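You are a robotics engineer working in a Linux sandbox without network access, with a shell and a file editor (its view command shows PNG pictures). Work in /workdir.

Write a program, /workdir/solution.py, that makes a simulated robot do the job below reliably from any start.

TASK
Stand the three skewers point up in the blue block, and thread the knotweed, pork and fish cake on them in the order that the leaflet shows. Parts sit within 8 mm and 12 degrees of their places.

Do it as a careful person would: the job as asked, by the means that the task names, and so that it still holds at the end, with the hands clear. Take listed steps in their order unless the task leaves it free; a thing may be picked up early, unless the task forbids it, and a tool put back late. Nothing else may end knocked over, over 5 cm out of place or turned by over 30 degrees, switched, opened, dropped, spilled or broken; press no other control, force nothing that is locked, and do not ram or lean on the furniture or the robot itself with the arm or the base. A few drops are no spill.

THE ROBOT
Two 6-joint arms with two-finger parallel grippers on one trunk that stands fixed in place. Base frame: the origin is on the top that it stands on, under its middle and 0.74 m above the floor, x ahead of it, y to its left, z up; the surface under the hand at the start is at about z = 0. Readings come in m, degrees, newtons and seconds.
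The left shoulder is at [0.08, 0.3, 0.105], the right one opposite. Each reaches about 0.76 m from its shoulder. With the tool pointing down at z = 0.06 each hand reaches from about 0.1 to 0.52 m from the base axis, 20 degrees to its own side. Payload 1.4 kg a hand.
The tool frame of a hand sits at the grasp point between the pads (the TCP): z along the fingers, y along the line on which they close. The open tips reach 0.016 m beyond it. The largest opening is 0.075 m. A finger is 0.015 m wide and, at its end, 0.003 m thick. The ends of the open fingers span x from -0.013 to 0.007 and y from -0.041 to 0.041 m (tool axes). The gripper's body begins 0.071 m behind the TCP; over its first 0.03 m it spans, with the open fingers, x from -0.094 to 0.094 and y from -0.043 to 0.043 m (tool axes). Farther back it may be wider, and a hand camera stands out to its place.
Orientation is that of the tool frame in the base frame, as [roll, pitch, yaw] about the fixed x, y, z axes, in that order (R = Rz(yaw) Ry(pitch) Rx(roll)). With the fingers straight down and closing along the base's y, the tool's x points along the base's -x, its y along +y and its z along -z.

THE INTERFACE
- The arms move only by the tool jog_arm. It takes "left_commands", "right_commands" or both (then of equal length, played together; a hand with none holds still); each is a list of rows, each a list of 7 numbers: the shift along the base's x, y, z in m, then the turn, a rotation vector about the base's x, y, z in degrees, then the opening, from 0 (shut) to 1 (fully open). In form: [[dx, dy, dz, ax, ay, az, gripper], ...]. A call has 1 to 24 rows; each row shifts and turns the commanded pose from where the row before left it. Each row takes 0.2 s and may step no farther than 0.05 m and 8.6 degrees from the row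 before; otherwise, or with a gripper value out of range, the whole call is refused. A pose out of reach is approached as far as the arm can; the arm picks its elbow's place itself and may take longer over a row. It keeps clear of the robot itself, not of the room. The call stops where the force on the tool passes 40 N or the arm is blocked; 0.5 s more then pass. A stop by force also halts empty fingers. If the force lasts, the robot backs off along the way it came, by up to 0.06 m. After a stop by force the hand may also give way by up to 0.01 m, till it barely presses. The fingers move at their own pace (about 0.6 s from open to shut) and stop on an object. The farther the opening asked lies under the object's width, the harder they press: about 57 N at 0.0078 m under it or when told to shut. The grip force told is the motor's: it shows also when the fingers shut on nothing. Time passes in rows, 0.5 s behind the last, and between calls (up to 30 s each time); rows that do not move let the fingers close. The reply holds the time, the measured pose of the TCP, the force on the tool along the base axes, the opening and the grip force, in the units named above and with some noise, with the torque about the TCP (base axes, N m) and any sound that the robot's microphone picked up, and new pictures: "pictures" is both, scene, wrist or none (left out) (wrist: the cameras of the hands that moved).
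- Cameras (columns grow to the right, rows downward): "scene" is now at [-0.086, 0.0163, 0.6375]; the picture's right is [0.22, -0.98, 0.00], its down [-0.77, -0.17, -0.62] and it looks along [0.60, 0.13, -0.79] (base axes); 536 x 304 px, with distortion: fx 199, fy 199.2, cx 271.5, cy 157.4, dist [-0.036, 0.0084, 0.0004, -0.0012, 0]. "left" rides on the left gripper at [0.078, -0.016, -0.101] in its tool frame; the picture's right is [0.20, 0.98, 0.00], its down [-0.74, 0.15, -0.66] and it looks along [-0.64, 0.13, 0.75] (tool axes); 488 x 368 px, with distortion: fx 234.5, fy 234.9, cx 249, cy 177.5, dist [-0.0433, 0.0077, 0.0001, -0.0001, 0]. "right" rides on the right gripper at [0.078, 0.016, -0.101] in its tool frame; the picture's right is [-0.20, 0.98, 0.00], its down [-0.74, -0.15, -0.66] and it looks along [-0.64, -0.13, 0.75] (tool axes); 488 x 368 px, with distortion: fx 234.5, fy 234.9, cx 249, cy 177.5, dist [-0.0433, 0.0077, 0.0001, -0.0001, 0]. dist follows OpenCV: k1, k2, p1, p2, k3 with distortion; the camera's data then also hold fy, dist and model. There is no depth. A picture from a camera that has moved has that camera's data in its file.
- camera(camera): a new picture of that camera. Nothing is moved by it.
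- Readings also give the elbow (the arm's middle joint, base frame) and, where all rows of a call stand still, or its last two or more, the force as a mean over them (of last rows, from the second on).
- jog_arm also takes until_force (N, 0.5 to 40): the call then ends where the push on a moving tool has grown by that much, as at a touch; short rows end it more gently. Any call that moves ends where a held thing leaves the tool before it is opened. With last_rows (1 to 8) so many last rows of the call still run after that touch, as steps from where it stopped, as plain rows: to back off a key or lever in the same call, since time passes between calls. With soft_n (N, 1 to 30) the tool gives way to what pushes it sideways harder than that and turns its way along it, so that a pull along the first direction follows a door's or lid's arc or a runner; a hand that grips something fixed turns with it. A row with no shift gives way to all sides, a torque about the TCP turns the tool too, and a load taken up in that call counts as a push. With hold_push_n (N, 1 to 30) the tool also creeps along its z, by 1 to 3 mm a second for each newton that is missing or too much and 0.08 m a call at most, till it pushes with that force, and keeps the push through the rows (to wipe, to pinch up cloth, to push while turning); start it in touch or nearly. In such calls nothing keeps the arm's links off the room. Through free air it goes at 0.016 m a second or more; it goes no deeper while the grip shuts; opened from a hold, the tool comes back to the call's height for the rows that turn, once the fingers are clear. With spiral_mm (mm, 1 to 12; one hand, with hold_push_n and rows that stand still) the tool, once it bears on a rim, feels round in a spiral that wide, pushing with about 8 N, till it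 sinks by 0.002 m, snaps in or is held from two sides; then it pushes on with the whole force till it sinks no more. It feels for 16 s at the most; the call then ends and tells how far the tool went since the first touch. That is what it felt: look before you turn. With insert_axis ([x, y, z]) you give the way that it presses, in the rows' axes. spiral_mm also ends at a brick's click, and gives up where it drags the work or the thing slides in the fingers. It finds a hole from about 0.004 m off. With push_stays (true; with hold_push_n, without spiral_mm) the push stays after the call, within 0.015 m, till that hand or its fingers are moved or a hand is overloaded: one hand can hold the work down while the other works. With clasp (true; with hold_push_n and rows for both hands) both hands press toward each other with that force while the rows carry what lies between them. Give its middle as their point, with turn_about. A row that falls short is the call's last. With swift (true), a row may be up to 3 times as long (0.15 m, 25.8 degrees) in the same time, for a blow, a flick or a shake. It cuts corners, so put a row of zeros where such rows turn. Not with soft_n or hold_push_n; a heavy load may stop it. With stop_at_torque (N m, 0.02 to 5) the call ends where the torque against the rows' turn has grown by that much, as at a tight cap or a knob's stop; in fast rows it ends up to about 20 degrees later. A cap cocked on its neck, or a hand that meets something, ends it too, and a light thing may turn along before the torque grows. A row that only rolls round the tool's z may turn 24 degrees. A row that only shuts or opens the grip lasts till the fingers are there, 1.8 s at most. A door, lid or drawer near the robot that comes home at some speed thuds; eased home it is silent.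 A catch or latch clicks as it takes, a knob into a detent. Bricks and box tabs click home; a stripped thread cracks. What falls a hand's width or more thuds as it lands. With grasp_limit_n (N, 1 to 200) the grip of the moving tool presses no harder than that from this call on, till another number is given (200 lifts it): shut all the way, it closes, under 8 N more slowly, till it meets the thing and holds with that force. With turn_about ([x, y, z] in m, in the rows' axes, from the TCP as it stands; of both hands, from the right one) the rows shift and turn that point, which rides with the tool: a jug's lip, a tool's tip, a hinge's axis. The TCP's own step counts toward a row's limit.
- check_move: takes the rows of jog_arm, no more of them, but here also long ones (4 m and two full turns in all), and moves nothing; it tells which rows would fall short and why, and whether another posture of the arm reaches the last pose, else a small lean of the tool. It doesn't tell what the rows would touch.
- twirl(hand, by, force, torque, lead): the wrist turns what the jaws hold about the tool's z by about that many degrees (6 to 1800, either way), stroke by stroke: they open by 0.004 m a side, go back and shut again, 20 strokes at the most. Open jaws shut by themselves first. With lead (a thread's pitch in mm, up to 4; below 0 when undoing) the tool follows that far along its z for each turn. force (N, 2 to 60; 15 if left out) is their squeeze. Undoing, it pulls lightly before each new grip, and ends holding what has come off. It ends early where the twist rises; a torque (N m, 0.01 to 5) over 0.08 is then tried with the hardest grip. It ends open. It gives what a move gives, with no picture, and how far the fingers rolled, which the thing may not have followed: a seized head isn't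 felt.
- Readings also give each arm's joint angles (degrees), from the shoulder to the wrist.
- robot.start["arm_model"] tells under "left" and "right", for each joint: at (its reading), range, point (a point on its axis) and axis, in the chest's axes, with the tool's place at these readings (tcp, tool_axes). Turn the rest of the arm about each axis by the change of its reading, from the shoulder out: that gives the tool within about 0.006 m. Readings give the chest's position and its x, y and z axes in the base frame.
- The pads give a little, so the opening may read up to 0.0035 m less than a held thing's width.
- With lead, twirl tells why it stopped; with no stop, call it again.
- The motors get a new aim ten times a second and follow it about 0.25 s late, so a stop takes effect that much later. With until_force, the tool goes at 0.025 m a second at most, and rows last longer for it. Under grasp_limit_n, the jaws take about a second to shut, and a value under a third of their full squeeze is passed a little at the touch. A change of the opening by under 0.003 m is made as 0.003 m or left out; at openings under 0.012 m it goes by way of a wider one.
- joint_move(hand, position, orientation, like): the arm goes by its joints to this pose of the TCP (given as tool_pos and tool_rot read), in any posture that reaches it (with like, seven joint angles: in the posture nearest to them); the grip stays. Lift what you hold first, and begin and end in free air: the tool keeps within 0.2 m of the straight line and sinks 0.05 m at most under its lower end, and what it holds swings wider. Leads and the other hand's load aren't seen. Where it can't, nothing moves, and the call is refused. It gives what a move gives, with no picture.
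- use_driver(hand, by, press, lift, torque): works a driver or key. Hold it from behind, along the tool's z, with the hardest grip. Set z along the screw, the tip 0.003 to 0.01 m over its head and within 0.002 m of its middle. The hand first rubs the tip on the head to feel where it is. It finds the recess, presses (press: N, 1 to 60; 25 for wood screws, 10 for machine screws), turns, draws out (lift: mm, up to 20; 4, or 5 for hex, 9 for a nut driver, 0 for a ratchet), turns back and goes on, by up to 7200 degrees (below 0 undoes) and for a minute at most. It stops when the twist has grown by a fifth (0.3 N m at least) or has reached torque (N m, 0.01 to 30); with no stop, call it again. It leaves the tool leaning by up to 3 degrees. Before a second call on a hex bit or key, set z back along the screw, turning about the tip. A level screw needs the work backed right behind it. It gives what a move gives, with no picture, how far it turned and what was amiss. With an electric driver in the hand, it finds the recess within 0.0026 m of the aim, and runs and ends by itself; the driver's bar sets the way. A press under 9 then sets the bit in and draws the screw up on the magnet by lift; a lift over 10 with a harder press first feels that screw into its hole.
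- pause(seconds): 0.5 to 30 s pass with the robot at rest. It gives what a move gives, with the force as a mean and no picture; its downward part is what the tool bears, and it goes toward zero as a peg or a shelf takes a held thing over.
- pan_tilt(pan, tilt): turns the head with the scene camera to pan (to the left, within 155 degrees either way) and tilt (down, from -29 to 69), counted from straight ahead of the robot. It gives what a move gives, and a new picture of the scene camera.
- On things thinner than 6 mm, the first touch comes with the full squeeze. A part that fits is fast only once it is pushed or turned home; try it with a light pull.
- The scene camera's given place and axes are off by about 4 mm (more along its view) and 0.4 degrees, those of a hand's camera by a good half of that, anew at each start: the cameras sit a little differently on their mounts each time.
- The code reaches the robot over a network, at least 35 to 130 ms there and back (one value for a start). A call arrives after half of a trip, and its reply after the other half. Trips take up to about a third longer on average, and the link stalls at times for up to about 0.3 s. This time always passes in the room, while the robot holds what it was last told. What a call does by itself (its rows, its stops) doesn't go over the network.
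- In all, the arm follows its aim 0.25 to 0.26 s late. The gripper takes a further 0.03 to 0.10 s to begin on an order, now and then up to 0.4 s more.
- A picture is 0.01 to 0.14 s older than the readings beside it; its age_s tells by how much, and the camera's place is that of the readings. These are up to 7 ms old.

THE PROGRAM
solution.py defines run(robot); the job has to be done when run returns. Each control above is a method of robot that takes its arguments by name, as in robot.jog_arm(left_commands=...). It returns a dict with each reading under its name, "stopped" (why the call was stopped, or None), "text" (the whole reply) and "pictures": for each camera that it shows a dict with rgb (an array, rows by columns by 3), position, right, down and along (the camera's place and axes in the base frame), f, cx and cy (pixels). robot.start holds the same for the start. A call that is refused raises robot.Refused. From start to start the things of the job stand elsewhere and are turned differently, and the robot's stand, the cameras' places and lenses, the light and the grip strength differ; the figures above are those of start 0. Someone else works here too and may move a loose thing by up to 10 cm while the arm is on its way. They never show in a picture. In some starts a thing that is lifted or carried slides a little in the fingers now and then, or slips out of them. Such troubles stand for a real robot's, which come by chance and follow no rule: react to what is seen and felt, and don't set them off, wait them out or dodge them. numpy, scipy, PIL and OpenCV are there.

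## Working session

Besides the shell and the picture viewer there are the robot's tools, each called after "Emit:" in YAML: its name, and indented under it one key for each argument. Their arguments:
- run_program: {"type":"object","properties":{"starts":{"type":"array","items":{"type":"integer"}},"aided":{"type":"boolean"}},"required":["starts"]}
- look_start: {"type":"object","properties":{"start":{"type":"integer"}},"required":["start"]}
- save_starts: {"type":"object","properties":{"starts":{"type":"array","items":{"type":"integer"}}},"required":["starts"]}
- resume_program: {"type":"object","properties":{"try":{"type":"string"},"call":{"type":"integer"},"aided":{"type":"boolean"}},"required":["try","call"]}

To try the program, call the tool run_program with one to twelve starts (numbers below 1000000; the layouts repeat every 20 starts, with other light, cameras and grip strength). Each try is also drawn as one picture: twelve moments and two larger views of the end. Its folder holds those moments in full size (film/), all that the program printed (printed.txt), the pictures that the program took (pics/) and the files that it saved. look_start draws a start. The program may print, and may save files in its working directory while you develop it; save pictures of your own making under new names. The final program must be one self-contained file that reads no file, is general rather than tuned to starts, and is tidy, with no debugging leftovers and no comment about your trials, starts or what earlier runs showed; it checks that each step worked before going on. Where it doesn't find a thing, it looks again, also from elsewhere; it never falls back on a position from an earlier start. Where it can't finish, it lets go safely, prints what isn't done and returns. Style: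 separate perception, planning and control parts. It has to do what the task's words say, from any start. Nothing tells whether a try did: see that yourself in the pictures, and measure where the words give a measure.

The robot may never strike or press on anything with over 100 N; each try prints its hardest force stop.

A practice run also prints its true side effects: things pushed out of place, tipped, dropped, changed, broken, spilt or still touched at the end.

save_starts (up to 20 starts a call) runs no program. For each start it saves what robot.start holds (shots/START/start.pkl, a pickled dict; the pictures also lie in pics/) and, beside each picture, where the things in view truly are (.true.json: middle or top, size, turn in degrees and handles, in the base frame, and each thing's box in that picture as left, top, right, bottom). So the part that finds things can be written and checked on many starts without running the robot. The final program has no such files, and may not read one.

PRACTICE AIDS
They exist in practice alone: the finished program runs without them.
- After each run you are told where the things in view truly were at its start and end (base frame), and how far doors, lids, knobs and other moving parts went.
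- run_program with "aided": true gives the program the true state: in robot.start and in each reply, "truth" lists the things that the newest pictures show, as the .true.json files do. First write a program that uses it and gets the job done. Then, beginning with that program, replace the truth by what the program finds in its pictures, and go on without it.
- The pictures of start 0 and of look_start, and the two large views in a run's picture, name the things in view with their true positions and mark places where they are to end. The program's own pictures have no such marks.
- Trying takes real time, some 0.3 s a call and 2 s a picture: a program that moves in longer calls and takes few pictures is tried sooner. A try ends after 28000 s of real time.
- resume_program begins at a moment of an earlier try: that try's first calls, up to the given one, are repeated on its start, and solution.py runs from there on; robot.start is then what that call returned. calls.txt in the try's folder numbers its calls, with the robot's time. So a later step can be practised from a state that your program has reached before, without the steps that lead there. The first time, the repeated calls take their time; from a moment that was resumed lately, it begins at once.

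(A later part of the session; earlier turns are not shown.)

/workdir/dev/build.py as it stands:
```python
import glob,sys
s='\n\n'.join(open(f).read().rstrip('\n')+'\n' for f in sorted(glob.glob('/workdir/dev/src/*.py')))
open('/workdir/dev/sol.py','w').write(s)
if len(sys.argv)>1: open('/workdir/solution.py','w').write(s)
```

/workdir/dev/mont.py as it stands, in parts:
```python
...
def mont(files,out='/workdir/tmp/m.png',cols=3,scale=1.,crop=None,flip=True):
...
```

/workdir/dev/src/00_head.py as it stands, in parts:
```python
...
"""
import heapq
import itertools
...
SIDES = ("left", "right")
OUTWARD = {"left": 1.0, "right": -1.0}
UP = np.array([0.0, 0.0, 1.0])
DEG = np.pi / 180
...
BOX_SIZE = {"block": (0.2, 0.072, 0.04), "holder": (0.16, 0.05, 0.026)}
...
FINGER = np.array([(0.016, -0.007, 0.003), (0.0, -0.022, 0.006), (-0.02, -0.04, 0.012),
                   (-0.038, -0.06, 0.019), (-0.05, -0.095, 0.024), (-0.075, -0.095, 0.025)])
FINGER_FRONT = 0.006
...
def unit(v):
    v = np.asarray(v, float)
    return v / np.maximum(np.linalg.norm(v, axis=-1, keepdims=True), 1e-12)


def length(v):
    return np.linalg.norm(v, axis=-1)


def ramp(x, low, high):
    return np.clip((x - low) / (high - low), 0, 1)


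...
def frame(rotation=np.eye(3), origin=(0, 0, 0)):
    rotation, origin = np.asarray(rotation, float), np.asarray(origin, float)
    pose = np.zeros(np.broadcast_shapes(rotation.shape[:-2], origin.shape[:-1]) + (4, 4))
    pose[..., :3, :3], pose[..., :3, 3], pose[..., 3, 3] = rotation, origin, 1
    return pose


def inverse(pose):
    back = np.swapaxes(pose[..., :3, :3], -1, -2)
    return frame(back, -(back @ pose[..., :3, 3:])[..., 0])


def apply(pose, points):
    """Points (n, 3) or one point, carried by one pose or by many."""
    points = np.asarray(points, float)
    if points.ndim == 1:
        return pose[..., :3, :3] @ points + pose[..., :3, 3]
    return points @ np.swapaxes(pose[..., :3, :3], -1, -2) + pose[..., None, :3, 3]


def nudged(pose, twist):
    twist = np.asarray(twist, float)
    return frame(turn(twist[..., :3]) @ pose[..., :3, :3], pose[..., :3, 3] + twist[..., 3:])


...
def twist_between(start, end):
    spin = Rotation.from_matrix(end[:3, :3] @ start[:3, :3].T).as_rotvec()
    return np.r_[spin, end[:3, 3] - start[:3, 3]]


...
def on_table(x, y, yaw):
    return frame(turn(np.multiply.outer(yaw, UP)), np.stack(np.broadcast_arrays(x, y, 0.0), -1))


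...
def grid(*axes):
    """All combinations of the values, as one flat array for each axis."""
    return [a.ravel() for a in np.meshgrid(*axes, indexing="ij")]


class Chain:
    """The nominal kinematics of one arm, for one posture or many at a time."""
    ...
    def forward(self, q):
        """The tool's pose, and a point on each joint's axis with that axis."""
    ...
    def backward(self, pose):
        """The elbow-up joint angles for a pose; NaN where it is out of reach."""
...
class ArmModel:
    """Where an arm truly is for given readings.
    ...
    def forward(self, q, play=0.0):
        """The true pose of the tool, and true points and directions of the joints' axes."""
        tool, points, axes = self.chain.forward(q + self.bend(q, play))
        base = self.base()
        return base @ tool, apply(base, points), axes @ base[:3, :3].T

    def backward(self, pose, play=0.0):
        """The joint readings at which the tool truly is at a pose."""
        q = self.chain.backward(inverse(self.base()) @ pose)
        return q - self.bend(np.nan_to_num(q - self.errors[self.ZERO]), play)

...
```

View /workdir/tmp/m.png

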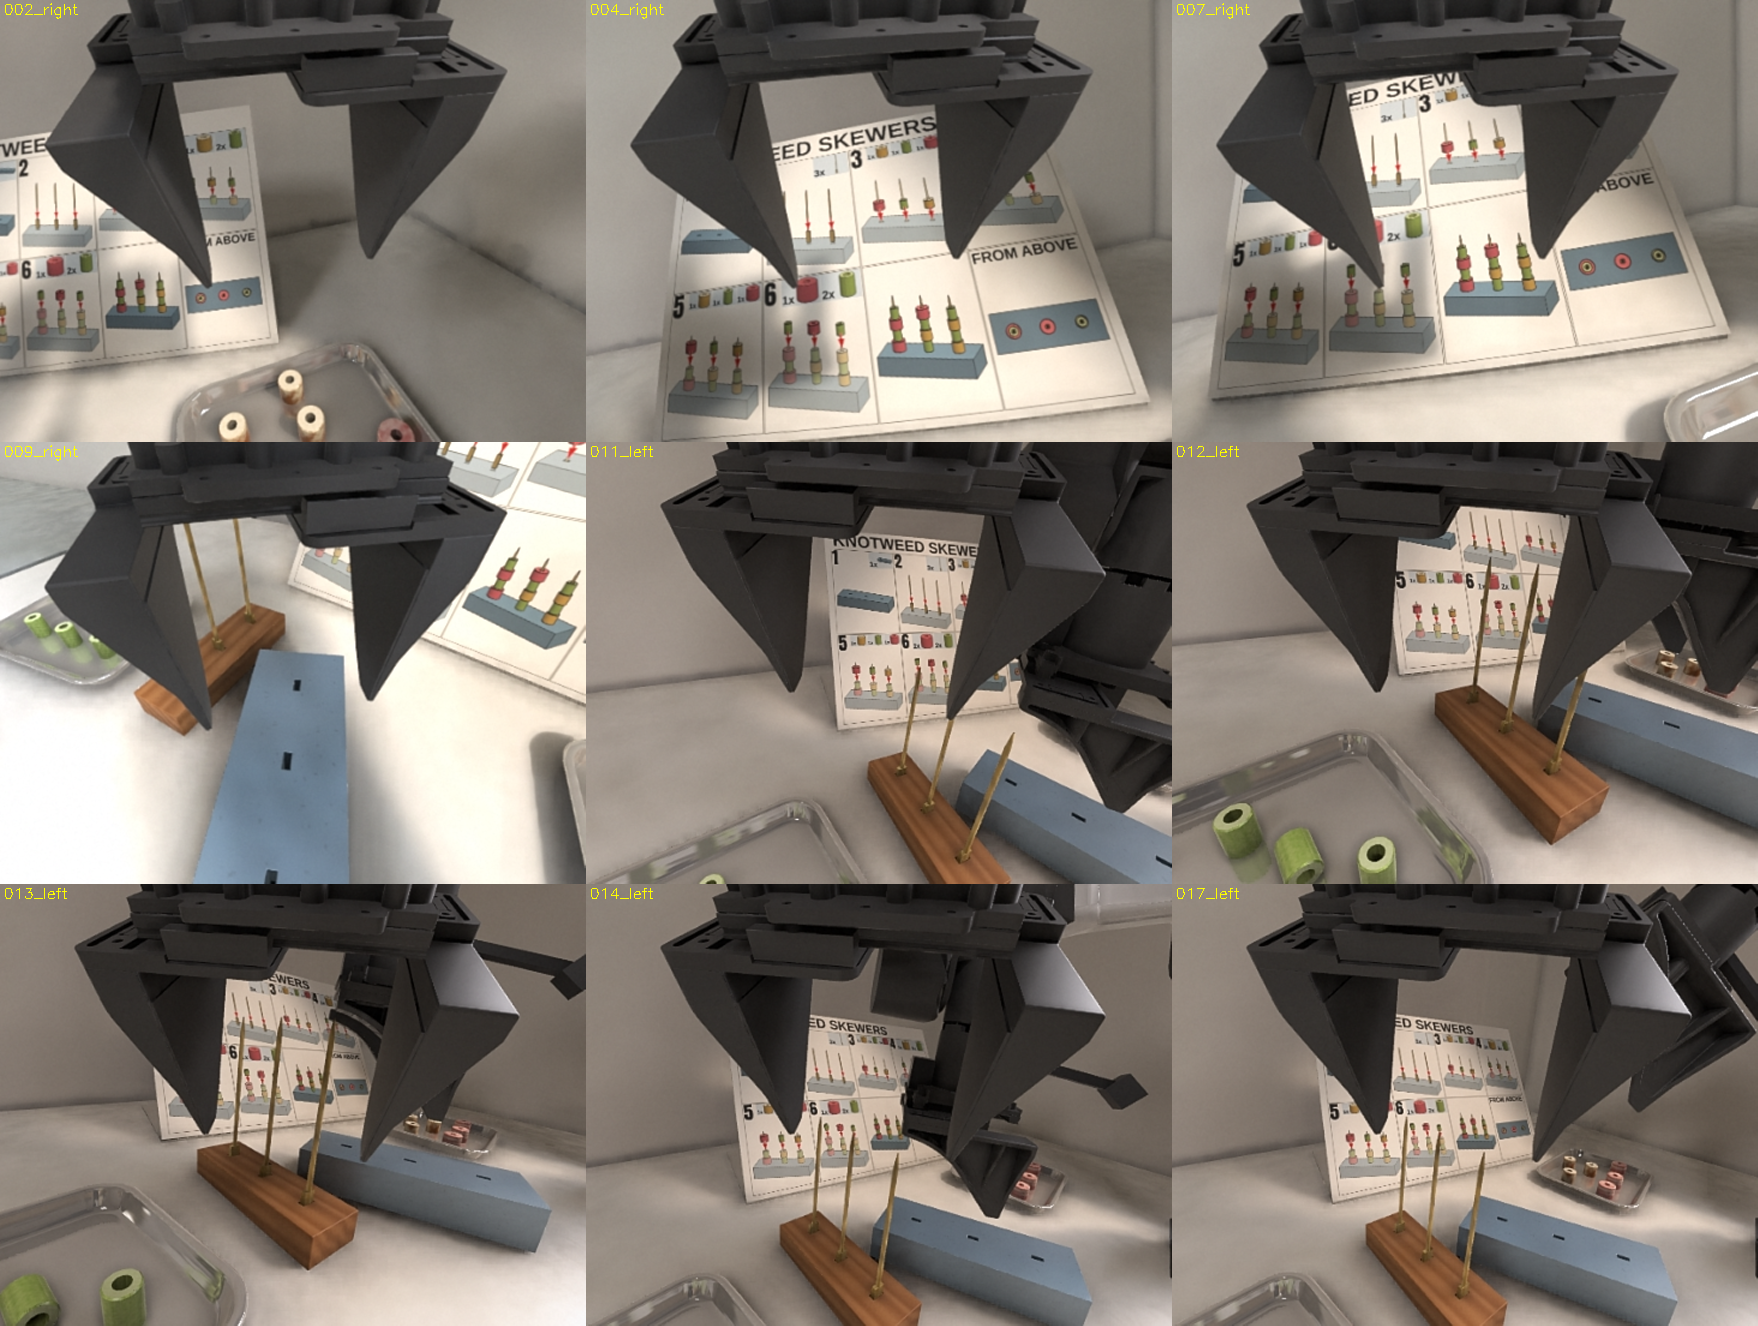

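```bash
cd /workdir && python3 - <<'E'
import pickle,numpy as np
L=pickle.load(open('runs/005_start0/log.pkl','rb'))
s=L[0]
print(s['arm_model']['left'])
r=L[8]
print({k:v for k,v in r.items() if k not in('pictures','truth','text')})
print({k:v for k,v in list(r['pictures'].values())[0].items() if k!='rgb'})
import json
for st in range(20):
    T=json.load(open(f'shots/{st}/pics/000_scene.true.json'))['things']+json.load(open(f'shots/{st}/pics/000_right.true.json'))['things']+json.load(open(f'shots/{st}/pics/000_left.true.json'))['things']
    seen={}
    for t in T:
        if not any(k in t['name'] for k in('ring','roll','bamboo')): seen[(t['name'],tuple(t['centre']))]=t
    print(st,[(t['name'][:12],t['centre'],t['yaw']) for t in seen.values()])
E
```

```text
{'at': [0.39, 25.96, 0.0, 72.68, 82.59, 89.84, 0.42], 'range': [[-148.0, 173.0], [-88.0, 118.0], [0.0, 0.0], [2.0, 175.0], [-88.0, 88.0], [2.0, 178.0], [-118.0, 118.0]], 'point': [[0.06, 0.3, -0.0409], [0.08, 0.2998, 0.0], [0.08, 0.2998, 0.0], [0.1956, 0.299, 0.2374], [0.4468, 0.2973, 0.2599], [0.4847, 0.2971, 0.1851], [0.4444, 0.2973, 0.1506]], 'axis': [[0.0, 0.0, -1.0], [0.0068, 1.0, 0.0], [0.0, 0.0, 0.0], [0.0068, 1.0, 0.0], [0.0068, 1.0, 0.0], [0.9997, -0.0068, -0.0215], [0.0215, 0.0026, 0.9998]], 'slides': [False, False, False, False, False, False, False], 'tcp': [0.3976, 0.2969, 0.0206], 'tool_axes': [[-0.9998, -0.0004, 0.0215], [-0.0005, 1.0, -0.0025], [-0.0215, -0.0026, -0.9998]]}
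{'stopped': None, 'time_s': 17.6, 'left_tool_pos': [0.2323, -0.0202, 0.0939], 'left_tool_rot': [-171.8, 20.4, -173.6], 'left_wrist_force': [-0.4, 0.8, 0.7], 'left_ft_torque': [-0.02, -0.04, -0.04], 'left_opening': 0.0222, 'left_grasp_force': 0.0, 'left_joint angles': [62.8, 9.9, 0.0, 100.8, 53.9, 105.8, 65.5], 'left_elbow': [0.0901, 0.242, 0.365], 'right_tool_pos': [0.1986, -0.4238, 0.2184], 'right_tool_rot': [-179.8, 24.9, 144.6], 'right_wrist_force': [0.1, -0.1, -1.1], 'right_ft_torque': [0.0, -0.03, 0.03], 'right_opening': 0.0751, 'right_grasp_force': 0.0, 'right_joint angles': [-42.7, -27.0, 0.0, 103.7, 78.6, 87.2, -6.6], 'right_elbow': [-0.0131, -0.2321, 0.3401], "left joints allow a turn about the tool's z of": [190.0, -50.0], 'chest position': [-0.0, 0.0001, 0.1051], 'chest axes': [[1.0, 0.0, 0.0], [0.0, 1.0, 0.0], [0.0, 0.0, 1.0]], 'head pan, tilt': [12.4, 52.0]}
{'position': array([ 0.1241, -0.0332,  0.1614]), 'right': array([-0.2492,  0.9469, -0.203 ]), 'down': array([0.4427, 0.2978, 0.8457]), 'along': array([ 0.8614,  0.1209, -0.4934]), 'f': 234.5, 'cx': 249.0, 'cy': 177.5, 'fy': 234.9, 'dist': array([-0.0433,  0.0077,  0.0001, -0.0001,  0.    ]), 'model': 'radial', 'age_s': 0.031}
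0 [('blue skewer ', [0.259, -0.026, 0.02], 24.0)]
1 [('blue skewer ', [0.354, 0.057, 0.02], -99.0), ('skewer holde', [0.319, 0.206, 0.013], -91.0)]
2 [('blue skewer ', [0.291, -0.023, 0.02], -43.0)]
3 [('blue skewer ', [0.261, 0.009, 0.02], -14.0), ('skewer holde', [0.289, 0.209, 0.013], -93.0)]
4 [('blue skewer ', [0.234, -0.12, 0.02], 170.0)]
5 [('blue skewer ', [0.268, -0.089, 0.02], 6.0)]
6 [('blue skewer ', [0.316, -0.012, 0.02], 135.0)]
7 [('blue skewer ', [0.226, -0.049, 0.02], 112.0)]
8 [('blue skewer ', [0.333, -0.045, 0.02], -37.0)]
9 [('blue skewer ', [0.207, -0.006, 0.02], -137.0)]
10 [('blue skewer ', [0.256, -0.003, 0.02], -12.0)]
11 [('blue skewer ', [0.319, -0.066, 0.02], -137.0)]
12 [('blue skewer ', [0.271, -0.018, 0.02], -54.0)]
13 [('blue skewer ', [0.322, -0.018, 0.02], 90.0)]
14 [('blue skewer ', [0.235, 0.076, 0.02], 34.0), ('skewer holde', [0.266, 0.216, 0.013], -86.0)]
15 [('blue skewer ', [0.211, 0.13, 0.02], 171.0), ('skewer holde', [0.254, 0.272, 0.013], -92.0), ('skewer leafl', [0.5, 0.091, 0.133], -90.0)]
16 [('blue skewer ', [0.279, 0.053, 0.02], 66.0), ('skewer holde', [0.334, 0.203, 0.013], -88.0)]
17 [('blue skewer ', [0.194, 0.002, 0.02], 125.0)]
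18 [('blue skewer ', [0.263, -0.005, 0.02], -71.0)]
19 [('blue skewer ', [0.269, 0.021, 0.02], -163.0)]
```

```bash
cd /workdir && sed -i 's/^import heapq$/import functools\nimport heapq/' dev/src/00_head.py && cat > dev/src/05_body.py <<'E'
def filled(low, high, radius):
    """Spheres (x, y, z, radius) that fill a box."""
    rows = [np.linspace(a + radius, b - radius, int(max(b - a - radius, 0) / (1.4 * radius)) + 1)
            if b - a > 2.4 * radius else [(a + b) / 2] for a, b in zip(low, high)]
    return np.stack(grid(*rows, [radius]), -1)


def rod(start, end, radius, count):
    """Spheres along one line or many."""
    shares = np.linspace(0, 1, count)[:, None]
    centres = np.multiply(1 - shares, np.expand_dims(start, -2)) + shares * np.expand_dims(end, -2)
    return np.concatenate([centres, np.full(centres.shape[:-1] + (1,), radius)], -1)


def carried(pose, spheres):
    centres = apply(pose, spheres[:, :3])
    return np.concatenate([centres, np.broadcast_to(spheres[:, 3:], centres[..., :1].shape)], -1)


@functools.lru_cache(maxsize=64)
def hand_spheres(side, opening):
    """The fingers, the gripper's body and the camera, in tool axes."""
    finger, z = [], FINGER[0, 0]
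    while z > FINGER[-1, 0] + 0.02:
        thickness = np.interp(-z, -FINGER[:, 0], FINGER[:, 2])
        radius = max(0.6 * thickness, 0.002)
        far = np.interp(radius - z, -FINGER[:, 0], FINGER[:, 1])
        finger.append(filled((far, opening / 2, z - 2 * radius),
                             (FINGER_FRONT, opening / 2 + 2 * radius, z), radius))
        z -= 1.4 * radius
    finger = np.vstack(finger)
    camera = (0.084, -0.016 * OUTWARD[side], -0.107)
    return np.vstack([finger, finger * [1, -1, 1, 1],
                      filled((-0.095, -0.047, -0.095), (0.006, 0.047, -0.061), 0.015),
                      rod((-0.044, 0, -0.1), (-0.044, 0, -0.18), 0.032, 5),
                      rod((0, 0, -0.107), camera, 0.007, 8), rod(camera, camera, 0.02, 1)])


def link_spheres(points):
    """The upper arm, forearm and wrist, from the points on the joints' axes."""
    shoulder, elbow, pitch, yaw = (points[..., i, :] for i in range(1, 5))
    return np.concatenate([rod((shoulder + elbow) / 2, elbow, 0.045, 4),
                           rod(elbow, pitch, 0.045, 7), rod(pitch, yaw, 0.04, 3)], -2)
E
cat > dev/src/10_vision.py <<'E'
# =========================================================================================
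# Perception
# =========================================================================================

def sample(image, pixels):
    """An image's values at fractional pixels (..., 2)."""
    flat = np.asarray(pixels, np.float32).reshape(-1, 2)
    padded = np.resize(flat, (len(flat) // 1024 + 1, 1024, 2))
    values = cv2.remap(image, padded, None, cv2.INTER_LINEAR, borderMode=cv2.BORDER_REPLICATE)
    values = values.reshape(-1, *image.shape[2:])[:len(flat)]
    return values.reshape(*np.shape(pixels)[:-1], *image.shape[2:])


class Picture:
    """An undistorted picture, its colours, and where its camera is believed to be."""

    def __init__(self, camera, data, posture=None):
        self.camera = camera
        axes = Rotation.from_matrix(np.transpose([data["right"], data["down"], data["along"]]))
        self.given = self.pose = frame(axes.as_matrix(), data["position"])
        self.posture = posture
        self.focus = np.array([data["f"], data.get("fy", data["f"])])
        self.centre = np.array([data["cx"], data["cy"]])
        matrix = np.array([[self.focus[0], 0, self.centre[0]], [0, self.focus[1], self.centre[1]],
                           [0, 0, 1]])
        self.size = np.array(data["rgb"].shape[1::-1])
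        maps = cv2.initUndistortRectifyMap(matrix, np.asarray(data.get("dist", np.zeros(5))), None,
                                           matrix, tuple(self.size), cv2.CV_32FC1)
        self.rgb = cv2.remap(data["rgb"], *maps, cv2.INTER_CUBIC).astype(np.float32)
        self.cover = np.full(self.rgb.shape[:2], 9, np.float32)
        self.likeness = {}

        smooth = cv2.GaussianBlur(self.rgb, (0, 0), 0.7)
        red, green, blue = np.moveaxis(np.log(smooth + 6), -1, 0)
        self.light, warm, lush = smooth.mean(-1), red - blue, green - (red + blue) / 2
        grey = (self.light > 70) & (smooth.max(-1) < 245) & (abs(warm - 0.08) < 0.33)
        grey &= abs(lush) < 0.12
        self.warm = warm - (np.median(warm[grey]) if grey.any() else 0)
        self.lush = lush - (np.median(lush[grey]) if grey.any() else 0)

    @property
    def eye(self):
        return self.pose[:3, 3]

    def like(self, kind):
        """How much each pixel has the colour of a kind of thing, from 0 to 1."""
        if kind not in self.likeness:
            self.likeness[kind] = COLOURS[kind](self).astype(np.float32)
        return self.likeness[kind]

    def flatten(self, local):
        return local[..., :2] / np.maximum(local[..., 2:], 1e-3) * self.focus + self.centre

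    def project(self, points):
        return self.flatten(apply(inverse(self.pose), points))

    def rays(self, pixels):
        flat = (np.asarray(pixels) - self.centre) / self.focus
        return np.concatenate([flat, np.ones_like(flat[..., :1])], -1) @ self.pose[:3, :3].T

    def on_level(self, pixels, height):
        rays = self.rays(pixels)
        return self.eye + rays * (height - self.eye[2]) / np.minimum(rays[..., 2:], -1e-3)

    def shows(self, local, border=3):
        """Which points, in the camera's frame, lie in the picture with nothing before them."""
        pixels = self.flatten(local)
        inside = ((pixels > border) & (pixels < self.size - 1 - border)).all(-1)
        column, row = np.moveaxis(np.clip(pixels + 0.5, 0, self.size - 1).astype(int), -1, 0)
        return inside & (local[..., 2] > 0.02) & (local[..., 2] < self.cover[row, column])

    def sees(self, points, border=3):
        return self.shows(apply(inverse(self.pose), points), border)

    def hide_behind(self, spheres):
        """Notes how far the view reaches at each pixel before it meets one of the spheres."""
        self.cover[:] = 9
        local = apply(inverse(self.pose), spheres[:, :3])
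        for i in np.argsort(-local[:, 2]):
            (x, y, depth), radius = local[i], spheres[i, 3]
            if depth > 1.2 * radius and np.hypot(x, y) < 2 * depth:
                across = self.focus[0] * radius / depth
                axes = 16 * across * np.array([length(local[i]) / depth, 1])
                cv2.ellipse(self.cover, tuple((16 * self.flatten(local[i])).astype(int)),
                            tuple(axes.astype(int)), np.degrees(np.arctan2(y, x)), 0, 360,
                            float(depth), -1, cv2.LINE_8, 4)


COLOURS = {
    "block": lambda p: ramp(-p.warm, 0.12, 0.3) * ramp(p.light, 35, 55),
    "holder": lambda p: ramp(p.warm, 0.35, 0.6) * ramp(-p.lush, -0.12, -0.03),
}


class Solid:
    """Points along the edges of a convex prism, with the normals of the faces that meet there."""

    def __init__(self, kind, section, low, high, step):
        self.kind = kind
        corners = np.c_[section, np.zeros(len(section))]
        sides = unit(np.cross(np.roll(corners, -1, 0) - corners, UP))
        rows = []
        for i, (corner, after) in enumerate(zip(corners, np.roll(corners, -1, 0))):
            for start, end, *faces in ((corner + high * UP, after + high * UP, UP, sides[i]),
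                                       (corner + low * UP, after + low * UP, -UP, sides[i]),
                                       (corner + low * UP, corner + high * UP, sides[i - 1], sides[i])):
                count = int(length(end - start) / step) + 1
                for share in (np.arange(count) + 0.5) / count:
                    rows.append([start + share * (end - start), *faces,
                                 unit(np.cross(*faces)) * length(end - start) / count])
        self.points, self.first, self.second, self.runs = np.swapaxes(rows, 0, 1)

    def outline(self, poses, creases=False):
        """The edge points seen from a camera, for poses (k, 4, 4) in that camera's frame.

        Gives the index of the pose and of the point, the point in the camera's frame, the
        outward normal in the picture, the edge's seen length, and whether it is on the rim.
        """
        sight = inverse(poses)[:, None, :3, 3] - self.points
        first, second = ((sight * normals).sum(-1) > 0 for normals in (self.first, self.second))
        k, n = np.nonzero((first | second) if creases else (first != second))
        rotations = poses[k, :3, :3]
        local = -np.einsum("nij,nj->ni", rotations, sight[k, n])
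        outward = np.cross(self.runs[n], unit(sight[k, n])) * np.where(first[k, n], 1, -1)[:, None]
        normals = unit(np.einsum("nij,nj->ni", rotations[:, :2], outward))
        return k, n, local, normals, length(outward), first[k, n] != second[k, n]

    def contrast(self, picture, poses, gap):
        """For each pose, how well the outline parts this kind's colour from others.

        Gives the match, up to 1 for a perfect one in full view, and the share that is in view.
        """
        k, _, local, normals, weights, _ = self.outline(inverse(picture.pose) @ poses)
        pixels, like = picture.flatten(local), picture.like(self.kind)
        seen = weights * picture.shows(local) / np.bincount(k, weights, len(poses))[k]
        step = sample(like, pixels - gap * normals) - sample(like, pixels + gap * normals)
        return np.bincount(k, seen * step, len(poses)), np.bincount(k, seen, len(poses))

    def edges(self, picture, pose, reach):
        """Finds the edges within some pixels of where they should be.

        Gives the points of the solid, their normals and found places in the picture, their
        weights, and how many points were looked for.
        """
        wide = reach > 3
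        _, n, local, normals, _, rim = self.outline((inverse(picture.pose) @ pose)[None], not wide)
        keep = picture.shows(local, 5) & (wide | (self.points[n, 2] > 0.008))
        points, normals, rim = self.points[n[keep]], normals[keep], rim[keep]
        pixels, like = picture.flatten(local[keep]), picture.like(self.kind)
        steps = np.arange(-reach - 1.5, reach + 1.51, 0.5)
        lines = pixels[:, None] + steps[:, None] * normals[:, None]
        if wide:
            values = sample(like, lines)
            slopes = 28 * (values[:, :-4] - values[:, 4:])
        else:
            across = (normals[:, ::-1] * [1, -1])[:, None]
            values = sum(sample(picture.rgb, lines + d * across) for d in (-1.5, -0.5, 0.5, 1.5)) / 4
            change = unit(values[:, :4].mean(1) - values[:, -4:].mean(1))
            slopes = np.einsum("nsc,nc->ns", values[:, 1:-3] - values[:, 3:-1], change)
        peak = np.clip(slopes.argmax(1), 1, slopes.shape[1] - 2)
        before, top, after = (slopes[np.arange(len(peak)), peak + d] for d in (-1, 0, 1))
        between = 0.5 * (before - after) / np.minimum(before - 2 * top + after, -1e-6)
        found = pixels + (steps[2 + peak] + 0.5 * np.clip(between, -1, 1))[:, None] * normals
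        good = (top > 7) & (top >= before) & (top >= after)
        good &= (sample(like, found - 3 * normals) > 0.4)
        good &= rim | (sample(like, found + 3 * normals) > 0.3)
        return Edges(points[good], normals[good], found[good], np.minimum(top[good] / 28, 1), len(good))


@dataclass
class Edges:
    """Points of a solid, and the lines in a picture on which they were found."""
    points: np.ndarray
    normals: np.ndarray
    pixels: np.ndarray
    weights: np.ndarray
    sought: int

    def misfit(self, picture, pose):
        """Distances from the lines in pixels, the points, and the distances' gradients."""
        points = apply(pose, self.points)
        local = apply(inverse(picture.pose), points)
        pull = self.normals * picture.focus / local[:, 2:]
        gradients = np.c_[pull, -(pull * local[:, :2]).sum(1) / local[:, 2]]
        distances = ((picture.flatten(local) - self.pixels) * self.normals).sum(1)
        return distances, points, gradients @ picture.pose[:3, :3].T


def rectangle(length_, width):
    return np.array([(1, -1), (1, 1), (-1, 1), (-1, -1)]) * [length_ / 2, width / 2]


def circle(radius, count=12):
    angles = np.linspace(0, 2 * np.pi, count, endpoint=False)
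    return radius * np.c_[np.cos(angles), np.sin(angles)]


BOXES = {kind: Solid(kind, rectangle(*size[:2]), 0, size[2], 0.005) for kind, size in BOX_SIZE.items()}


def search(score, spread, gaps, count=400):
    """The offset that scores best, among those to be expected from a spread (size x ways).

    score(offsets, gap) rates many offsets; each gap is one round, narrower than the last.
    """
    random = np.random.default_rng(0)
    ways = spread.shape[1]
    best, cloud = np.zeros((1, ways)), np.eye(ways) * 1.3
    for i, gap in enumerate(gaps):
        draws = random.standard_normal((count if i else 3 * count, ways)) @ cloud.T
        tried = np.vstack([best, draws + best[random.integers(len(best), size=len(draws))]])
        rated = score(tried @ spread.T, gap) - 0.004 * (tried ** 2).sum(1)
        best = tried[np.argsort(-rated)[:max(count // 25, 2 * ways)]]
        cloud = np.linalg.cholesky(0.5 * np.cov(best.T) + 0.1 * cloud @ cloud.T)
    return spread @ best[0]


def find_box(picture, kind):
    """Searches the table for the block or the holder; gives its x, y, yaw and the match."""
    solid, size = BOXES[kind], np.array(BOX_SIZE[kind])
    places = np.stack(grid(np.arange(0.05, 0.52, 0.01), np.arange(-0.35, 0.45, 0.01),
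                           np.arange(0, np.pi, 10 * DEG)), -1)
    inner = np.stack(grid(np.linspace(-0.42, 0.42, 5), [-0.25, 0.25], [1]), -1) * size
    filling = sample(picture.like(kind), picture.project(apply(on_table(*places.T), inner))).mean(1)
    places = places[np.argsort(-filling)[:3000]]
    rough = places[solid.contrast(picture, on_table(*places.T), 2.5)[0].argmax()]
    place = rough + search(lambda d, gap: solid.contrast(picture, on_table(*(rough + d).T), gap)[0],
                           np.diag([0.008, 0.008, 6 * DEG]), (2.5, 2, 1.5, 1.5), 150)
    return place, solid.contrast(picture, on_table(*place)[None], 1.5)[0][0]


class Survey:
    """One estimate of the arms' errors, the head camera's, and where block and holder stand.

    Each picture adds the edges of the two boxes. They are solved for together until settle()
    folds them into the prior.
    """

    PART = {"left": slice(0, 30), "right": slice(30, 60), "scene": slice(60, 66),
            "block": slice(66, 69), "holder": slice(69, 72)}
    JITTER = np.r_[[0.06 * DEG] * 3, [0.0003] * 3]
    UNKNOWN_PLACE = np.array([0.01, 0.01, 4 * DEG])

    def __init__(self, models):
        self.models = models
        self.prior = np.r_[ArmModel.USUAL, ArmModel.USUAL, np.zeros(12)]
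        self.prior_spread = np.diag(np.r_[ArmModel.SPREAD, ArmModel.SPREAD, [0.4 * DEG] * 3,
                                          [0.004] * 3, self.UNKNOWN_PLACE, self.UNKNOWN_PLACE] ** 2)
        self.state, self.spread, self.sights = self.prior.copy(), self.prior_spread.copy(), {}
        for side, model in models.items():
            model.errors = self.state[self.PART[side]]

    def pose(self, kind):
        return on_table(*self.state[self.PART[kind]])

    def settle(self):
        self.prior, self.prior_spread, self.sights = self.state.copy(), self.spread.copy(), {}

    def loosen(self, kind, doubt, place=None):
        """Allows for a box having moved, to a given place or by a little."""
        part = self.PART[kind]
        if place is not None:
            self.state[part] = place
        self.spread[part, part] += np.diag(np.square(doubt))
        self.settle()

    def predict(self, picture):
        """The pose of a picture's camera, and the twist that each unknown gives it."""
        part, effect = self.PART[picture.camera], np.zeros((6, len(self.state)))
        if picture.posture is None:
            pose, effect[:, part] = nudged(picture.given, self.state[part]), np.eye(6)
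        else:
            q, play, reading = picture.posture
            pose, effect[:, part] = self.models[picture.camera].camera(
                q, play, inverse(reading) @ picture.given)
        return pose, effect

    def equations(self, picture, found, noise):
        """A picture's normal equations, over the unknowns and then its own jitter."""
        pose, effect = self.predict(picture)
        jitter = self.sights[picture][1]
        picture.pose = nudged(pose, jitter)
        size = len(self.state)
        matrix = np.diag(np.r_[np.zeros(size), self.JITTER ** -2])
        vector = np.r_[np.zeros(size), jitter * self.JITTER ** -2]
        for kind, edges in found.items():
            box = self.pose(kind)
            distances, points, gradients = edges.misfit(picture, box)
            own = -np.c_[np.cross(points - picture.eye, gradients), gradients]
            rows = np.c_[own @ effect, own]
            rows[:, self.PART[kind]] = np.c_[gradients[:, :2],
                                             np.cross(points - box[:3, 3], gradients)[:, 2]]
            weights = edges.weights / (noise ** 2 + distances ** 2)
            matrix += rows.T @ (rows * weights[:, None])
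            vector += rows.T @ (weights * distances)
        return matrix, vector

    def solve(self, noise=0.6, rounds=2):
        size, trust = len(self.state), np.linalg.inv(self.prior_spread)
        for _ in range(rounds):
            matrix, vector, rests = trust.copy(), trust @ (self.state - self.prior), []
            for picture, (found, _) in self.sights.items():
                m, v = self.equations(picture, found, noise)
                rest = np.linalg.solve(m[size:, size:], np.c_[m[size:, :size], v[size:]])
                matrix += m[:size, :size] - m[:size, size:] @ rest[:, :-1]
                vector += v[:size] - m[:size, size:] @ rest[:, -1]
                rests.append(rest)
            self.spread = np.linalg.inv(matrix)
            step = -self.spread @ vector
            self.state += step
            for (picture, (_, jitter)), rest in zip(self.sights.items(), rests):
                jitter -= rest @ np.r_[step, 1]
                picture.pose = nudged(self.predict(picture)[0], jitter)

    def lock_on(self, picture):
        """Where the boxes seem to stand, searched as far as the estimate leaves them open."""
        effect, poses = self.predict(picture)[1], {}
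        for kind, solid in BOXES.items():
            box = poses[kind] = self.pose(kind)
            relative = -effect
            relative[3:] -= np.cross(effect[:3].T, box[:3, 3] - picture.eye).T
            relative[[3, 4, 2], self.PART[kind]] = np.eye(3)
            spread = np.linalg.cholesky(relative @ self.spread @ relative.T + np.diag(self.JITTER ** 2))
            if length(spread[3:].ravel()) > 0.002:
                poses[kind] = nudged(box, search(
                    lambda twists, gap: solid.contrast(picture, nudged(box, twists), gap)[0],
                    spread, (7, 5, 4, 3, 2), 200))
        return poses

    def add(self, picture):
        """Takes a picture in. Gives, for each box in view, the share of its edges that fit."""
        before = self.state.copy(), self.spread.copy()
        poses, found = self.lock_on(picture), {}
        self.sights[picture] = found, np.zeros(6)
        for kind, solid in BOXES.items():
            match, seen = solid.contrast(picture, poses[kind][None], 3)
            if seen > 0.2 and match > 0.3 * seen:
                found[kind] = solid.edges(picture, poses[kind], 5)
        for noise in (20, 4, 1.5):
            self.solve(noise, 1)
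        for reach in (4, 2.5, 2):
            found.update({kind: BOXES[kind].edges(picture, self.pose(kind), reach) for kind in found})
            self.solve(max(reach / 4, 0.6))
        fits = {}
        for kind, solid in BOXES.items():
            edges = solid.edges(picture, self.pose(kind), 2)
            if edges.sought > 25:
                fits[kind] = (abs(edges.misfit(picture, self.pose(kind))[0]) < 1).sum() / edges.sought
        if any(fits.get(kind, 1) < 0.4 for kind in found):
            del self.sights[picture]
            self.state[:], self.spread = before
            picture.pose = self.predict(picture)[0]
        return fits
E
cat > dev/t_survey.py <<'E'
import sys,pickle,time
sys.path.insert(0,'/workdir/dev')
from sol import *
from mont import mont
np.set_printoptions(precision=2,suppress=True,linewidth=200)
def reading(r,s): return frame(Rotation.from_euler('xyz',r[s+'_tool_rot'],degrees=True).as_matrix(),r[s+'_tool_pos'])
def draw(p,S=None,extra=()):
    im=np.clip(p.rgb,0,255).astype(np.uint8).copy()
    e=cv2.Canny((p.cover<9).astype(np.uint8)*255,50,100)>0;im[e]=(255,0,255)
    im=cv2.resize(im,None,fx=2,fy=2,interpolation=cv2.INTER_CUBIC)
    L=[(so,S.pose(k)) for k,so in BOXES.items()] if S else []
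    for so,po in L+list(extra):
        _,n,loc,*_=so.outline((inverse(p.pose)@po)[None],True)
        for u in p.flatten(loc[p.shows(loc)]): cv2.circle(im,tuple(((u*2+.5)*16).astype(int)),14,(255,0,0),-1,cv2.LINE_AA,4)
    return im if p.camera=='scene' else im[::-1,::-1].copy()
if __name__=='__main__':
  for st in map(int,sys.argv[1:]):
    L=pickle.load(open(f'/workdir/runs/005_start{st}/log.pkl','rb'));s0=L[0]
    M={s:ArmModel(Chain(s0['arm_model'][s],s0['chest position'])) for s in SIDES};S=Survey(M)
    prev={s:np.zeros(6) for s in SIDES};ims=[];cnt={'left':0,'right':0,'scene':0};pics=[]
    for r in L[1:]:
        Q={s:M[s].chain.backward(reading(r,s)) for s in SIDES};play={s:np.sign(Q[s]-prev[s]) for s in SIDES};prev=Q
        for c,d in r['pictures'].items():
            t=time.time()
            p=Picture(c,d,None if c=='scene' else (Q[c],play[c],reading(r,c)));p.pose=S.predict(p)[0];p0=p.pose
            sp=[]
            for s in SIDES:
                T,pts,_=M[s].forward(Q[s],play[s]);sp+=[carried(T,hand_spheres(s,round(r[s+'_opening'],3))),link_spheres(pts)]
            p.hide_behind(np.vstack(sp))
            if c=='scene':
                for k in BOXES:
                    pl,m=find_box(p,k);print(k,pl*[1000,1000,57.3],m);S.loosen(k,np.zeros(3),pl)
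            f=S.add(p);cnt[c]+=1
            if c=='right' and cnt[c]==12 or c=='left' and cnt[c]==12: S.settle()
            tw=twist_between(p0,p.pose)
            if cnt[c]<8 or cnt[c]%6==0: print(c,cnt[c],{k:round(float(v),2) for k,v in f.items()},p in S.sights,np.degrees(tw[:3]),tw[3:]*1000,S.state[66:]*[1000,1000,57.3,1000,1000,57.3],round(time.time()-t,2))
            if cnt[c] in(1,2,20): ims.append(draw(p,S))
            if cnt[c]>12: S.settle()
    print([(t['centre'],t['yaw']) for t in s0['truth'] if 'block' in t['name'] or 'holder' in t['name']])
    for s in SIDES: print(s,np.degrees(M[s].errors[24:27]),M[s].errors[27:]*1000,np.sqrt(np.diag(S.spread))[S.PART[s]][27:]*1000)
    mont(ims,'/workdir/tmp/m.png',3,0.65)
E
cat dev/mont.py; python3 dev/build.py && python3 dev/t_survey.py 3
```

```text
import sys,cv2,numpy as np,glob,os
def mont(files,out='/workdir/tmp/m.png',cols=3,scale=1.,crop=None,flip=True):
    ims=[]
    for f in files:
        im=cv2.imread(f) if isinstance(f,str) else f
        if crop is not None: im=im[crop[1]:crop[3],crop[0]:crop[2]]
        if flip and isinstance(f,str) and ('left' in f or 'right' in f): im=im[::-1,::-1]
        im=cv2.resize(im,None,fx=scale,fy=scale,interpolation=cv2.INTER_CUBIC if scale>1 else cv2.INTER_AREA)
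        if isinstance(f,str): cv2.putText(im,os.path.basename(f)[:-4],(3,14),0,0.5,(0,255,255),1)
        ims.append(im)
    h=max(i.shape[0] for i in ims);w=max(i.shape[1] for i in ims)
    cols=min(cols,len(ims));rows=-(-len(ims)//cols)
    M=np.zeros((rows*h,cols*w,3),np.uint8)
    for k,im in enumerate(ims): M[k//cols*h:k//cols*h+im.shape[0],k%cols*w:k%cols*w+im.shape[1]]=im
    cv2.imwrite(out,M)
if __name__=='__main__':
    import argparse
    a=argparse.ArgumentParser();a.add_argument('f',nargs='+');a.add_argument('-c',type=int,default=3);a.add_argument('-s',type=float,default=1);a.add_argument('-o',default='/workdir/tmp/m.png');a.add_argument('--crop',type=int,nargs=4);a.add_argument('-n',action='store_true')
    a=a.parse_args();mont(a.f,a.o,a.c,a.s,a.crop,not a.n)Traceback (most recent call last):
  File "/workdir/dev/t_survey.py", line 22, in <module>
    Q={s:M[s].chain.backward(reading(r,s)) for s in SIDES};play={s:np.sign(Q[s]-prev[s]) for s in SIDES};prev=Q
                             ~~~~~~~^^^^^
  File "/workdir/dev/t_survey.py", line 6, in reading
    def reading(r,s): return frame(Rotation.from_euler('xyz',r[s+'_tool_rot'],degrees=True).as_matrix(),r[s+'_tool_pos'])
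                                                             ~^^^^^^^^^^^^^^^
KeyError: 'left_tool_rot'
```

```bash
cd /workdir && python3 - <<'E'
import re
s=open('dev/t_survey.py').read()
s=s.replace("    for r in L[1:]:\n","    last={}\n    for r in L[1:]:\n        last.update(r);r=dict(last)\n")
s=s.replace("return im if p.camera=='scene' else im[::-1,::-1].copy()","return (im if p.camera=='scene' else im[::-1,::-1])[...,::-1].copy()")
open('dev/t_survey.py','w').write(s)
E
export OPENBLAS_NUM_THREADS=1; python3 dev/t_survey.py 3
```

```text
block [258.93  12.96 166.5 ] 0.7313136895301716
holder [288.81 215.22  -1.29] 0.5761492705373997
scene 1 {'block': 0.54, 'holder': 0.49} True [-0.   -0.03  0.02] [0.15 0.22 0.36] [259.2   13.34 165.92 287.61 213.46  -2.27] 0.58
left 1 {'block': 0.93, 'holder': 0.92} True [ 2.19 -3.14  1.59] [-0.71  1.58 -7.65] [259.46  13.33 165.69 288.26 214.3   -2.65] 0.13
left 2 {'block': 0.67} True [-0.04  0.43  0.11] [ 3.3  -0.88  1.2 ] [259.1   13.31 165.69 287.77 214.29  -2.83] 0.15
left 3 {'block': 0.96} True [-0.07 -0.11  0.03] [-0.12  0.18  0.17] [259.15  13.5  165.73 287.66 214.56  -2.76] 0.05
left 4 {'block': 0.51} True [-0.05  0.1   0.05] [0.2  0.03 1.02] [258.93  13.67 165.76 287.36 214.77  -2.79] 0.17
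left 5 {'block': 0.68} True [-0.2  -0.08  0.01] [-1.44 -0.64 -0.7 ] [258.88  13.44 165.74 286.98 214.39  -2.72] 0.11
left 6 {'block': 0.37} False [0. 0. 0.] [0. 0. 0.] [258.88  13.44 165.74 286.98 214.39  -2.72] 0.08
left 7 {'block': 0.4} True [-0.02  0.03 -0.04] [-0.13  0.34 -0.12] [258.86  13.39 165.75 286.89 214.32  -2.69] 0.08
left 12 {'block': 0.82} False [-0.07  0.08  0.03] [-0.1   0.45 -0.26] [258.58  13.03 165.73 286.14 213.82  -2.65] 0.09
left 18 {'block': 0.84} True [-0.05  0.04  0.02] [-0.24 -0.19  0.16] [258.67  13.18 165.75 286.35 214.35  -2.78] 0.03
left 24 {'block': 0.43, 'holder': 0.7} True [ 0.03 -0.04 -0.04] [-0.21 -0.17  0.11] [258.53  13.22 165.77 286.06 214.42  -2.86] 0.04
right 1 {'block': 0.69, 'holder': 0.8} True [-0.13 -1.53 -2.02] [-7.5  -0.6  -1.43] [259.09  13.41 165.86 286.4  214.68  -2.77] 0.14
right 2 {'block': 0.68, 'holder': 0.72} True [ 0.07  0.7  -0.01] [ 3.47  1.03 -0.3 ] [258.78  13.25 165.76 286.46 214.48  -2.87] 0.15
right 3 {'block': 0.88, 'holder': 0.93} True [ 0.12 -0.    0.02] [-2.22  1.9  -0.56] [258.67  13.12 165.76 286.37 214.39  -2.88] 0.16
right 4 {'block': 0.95, 'holder': 0.94} True [0.15 0.04 0.09] [-0.47 -0.11 -0.77] [258.51  13.06 165.73 286.35 214.32  -2.9 ] 0.17
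right 5 {'block': 0.8, 'holder': 0.82} True [ 0.04 -0.01  0.04] [-0.35 -0.31  0.2 ] [258.52  13.07 165.74 286.34 214.33  -2.89] 0.07
right 6 {'block': 0.92, 'holder': 0.67} True [ 0.01 -0.03 -0.11] [ 0.42  0.14 -0.4 ] [258.51  13.12 165.74 286.38 214.36  -2.89] 0.08
right 7 {'block': 0.93, 'holder': 0.67} True [ 0.03 -0.02  0.03] [-0.12  0.18  0.08] [258.51  13.12 165.75 286.41 214.34  -2.88] 0.1
right 12 {'block': 0.9, 'holder': 0.71} False [0.03 0.02 0.07] [-0.24  0.29  0.1 ] [258.47  13.08 165.74 286.38 214.27  -2.88] 0.15
right 18 {'block': 0.49} True [-0.03  0.04 -0.02] [-0.13 -0.21 -0.25] [258.52  13.21 165.77 286.41 214.41  -2.87] 0.03
right 24 {'block': 0.85, 'holder': 0.78} True [ 0.02 -0.    0.02] [-0.12  0.11  0.07] [258.54  13.21 165.78 286.33 214.39  -2.85] 0.04
[([0.261, 0.009, 0.02], -14.0), ([0.289, 0.209, 0.013], -93.0)]
left [-0.2  -0.01 -0.08] [-0.23  1.8   0.33] [0.33 0.6  1.05]
right [ 0.15 -0.    0.03] [2.71 0.86 0.31] [0.25 0.56 0.81]
```

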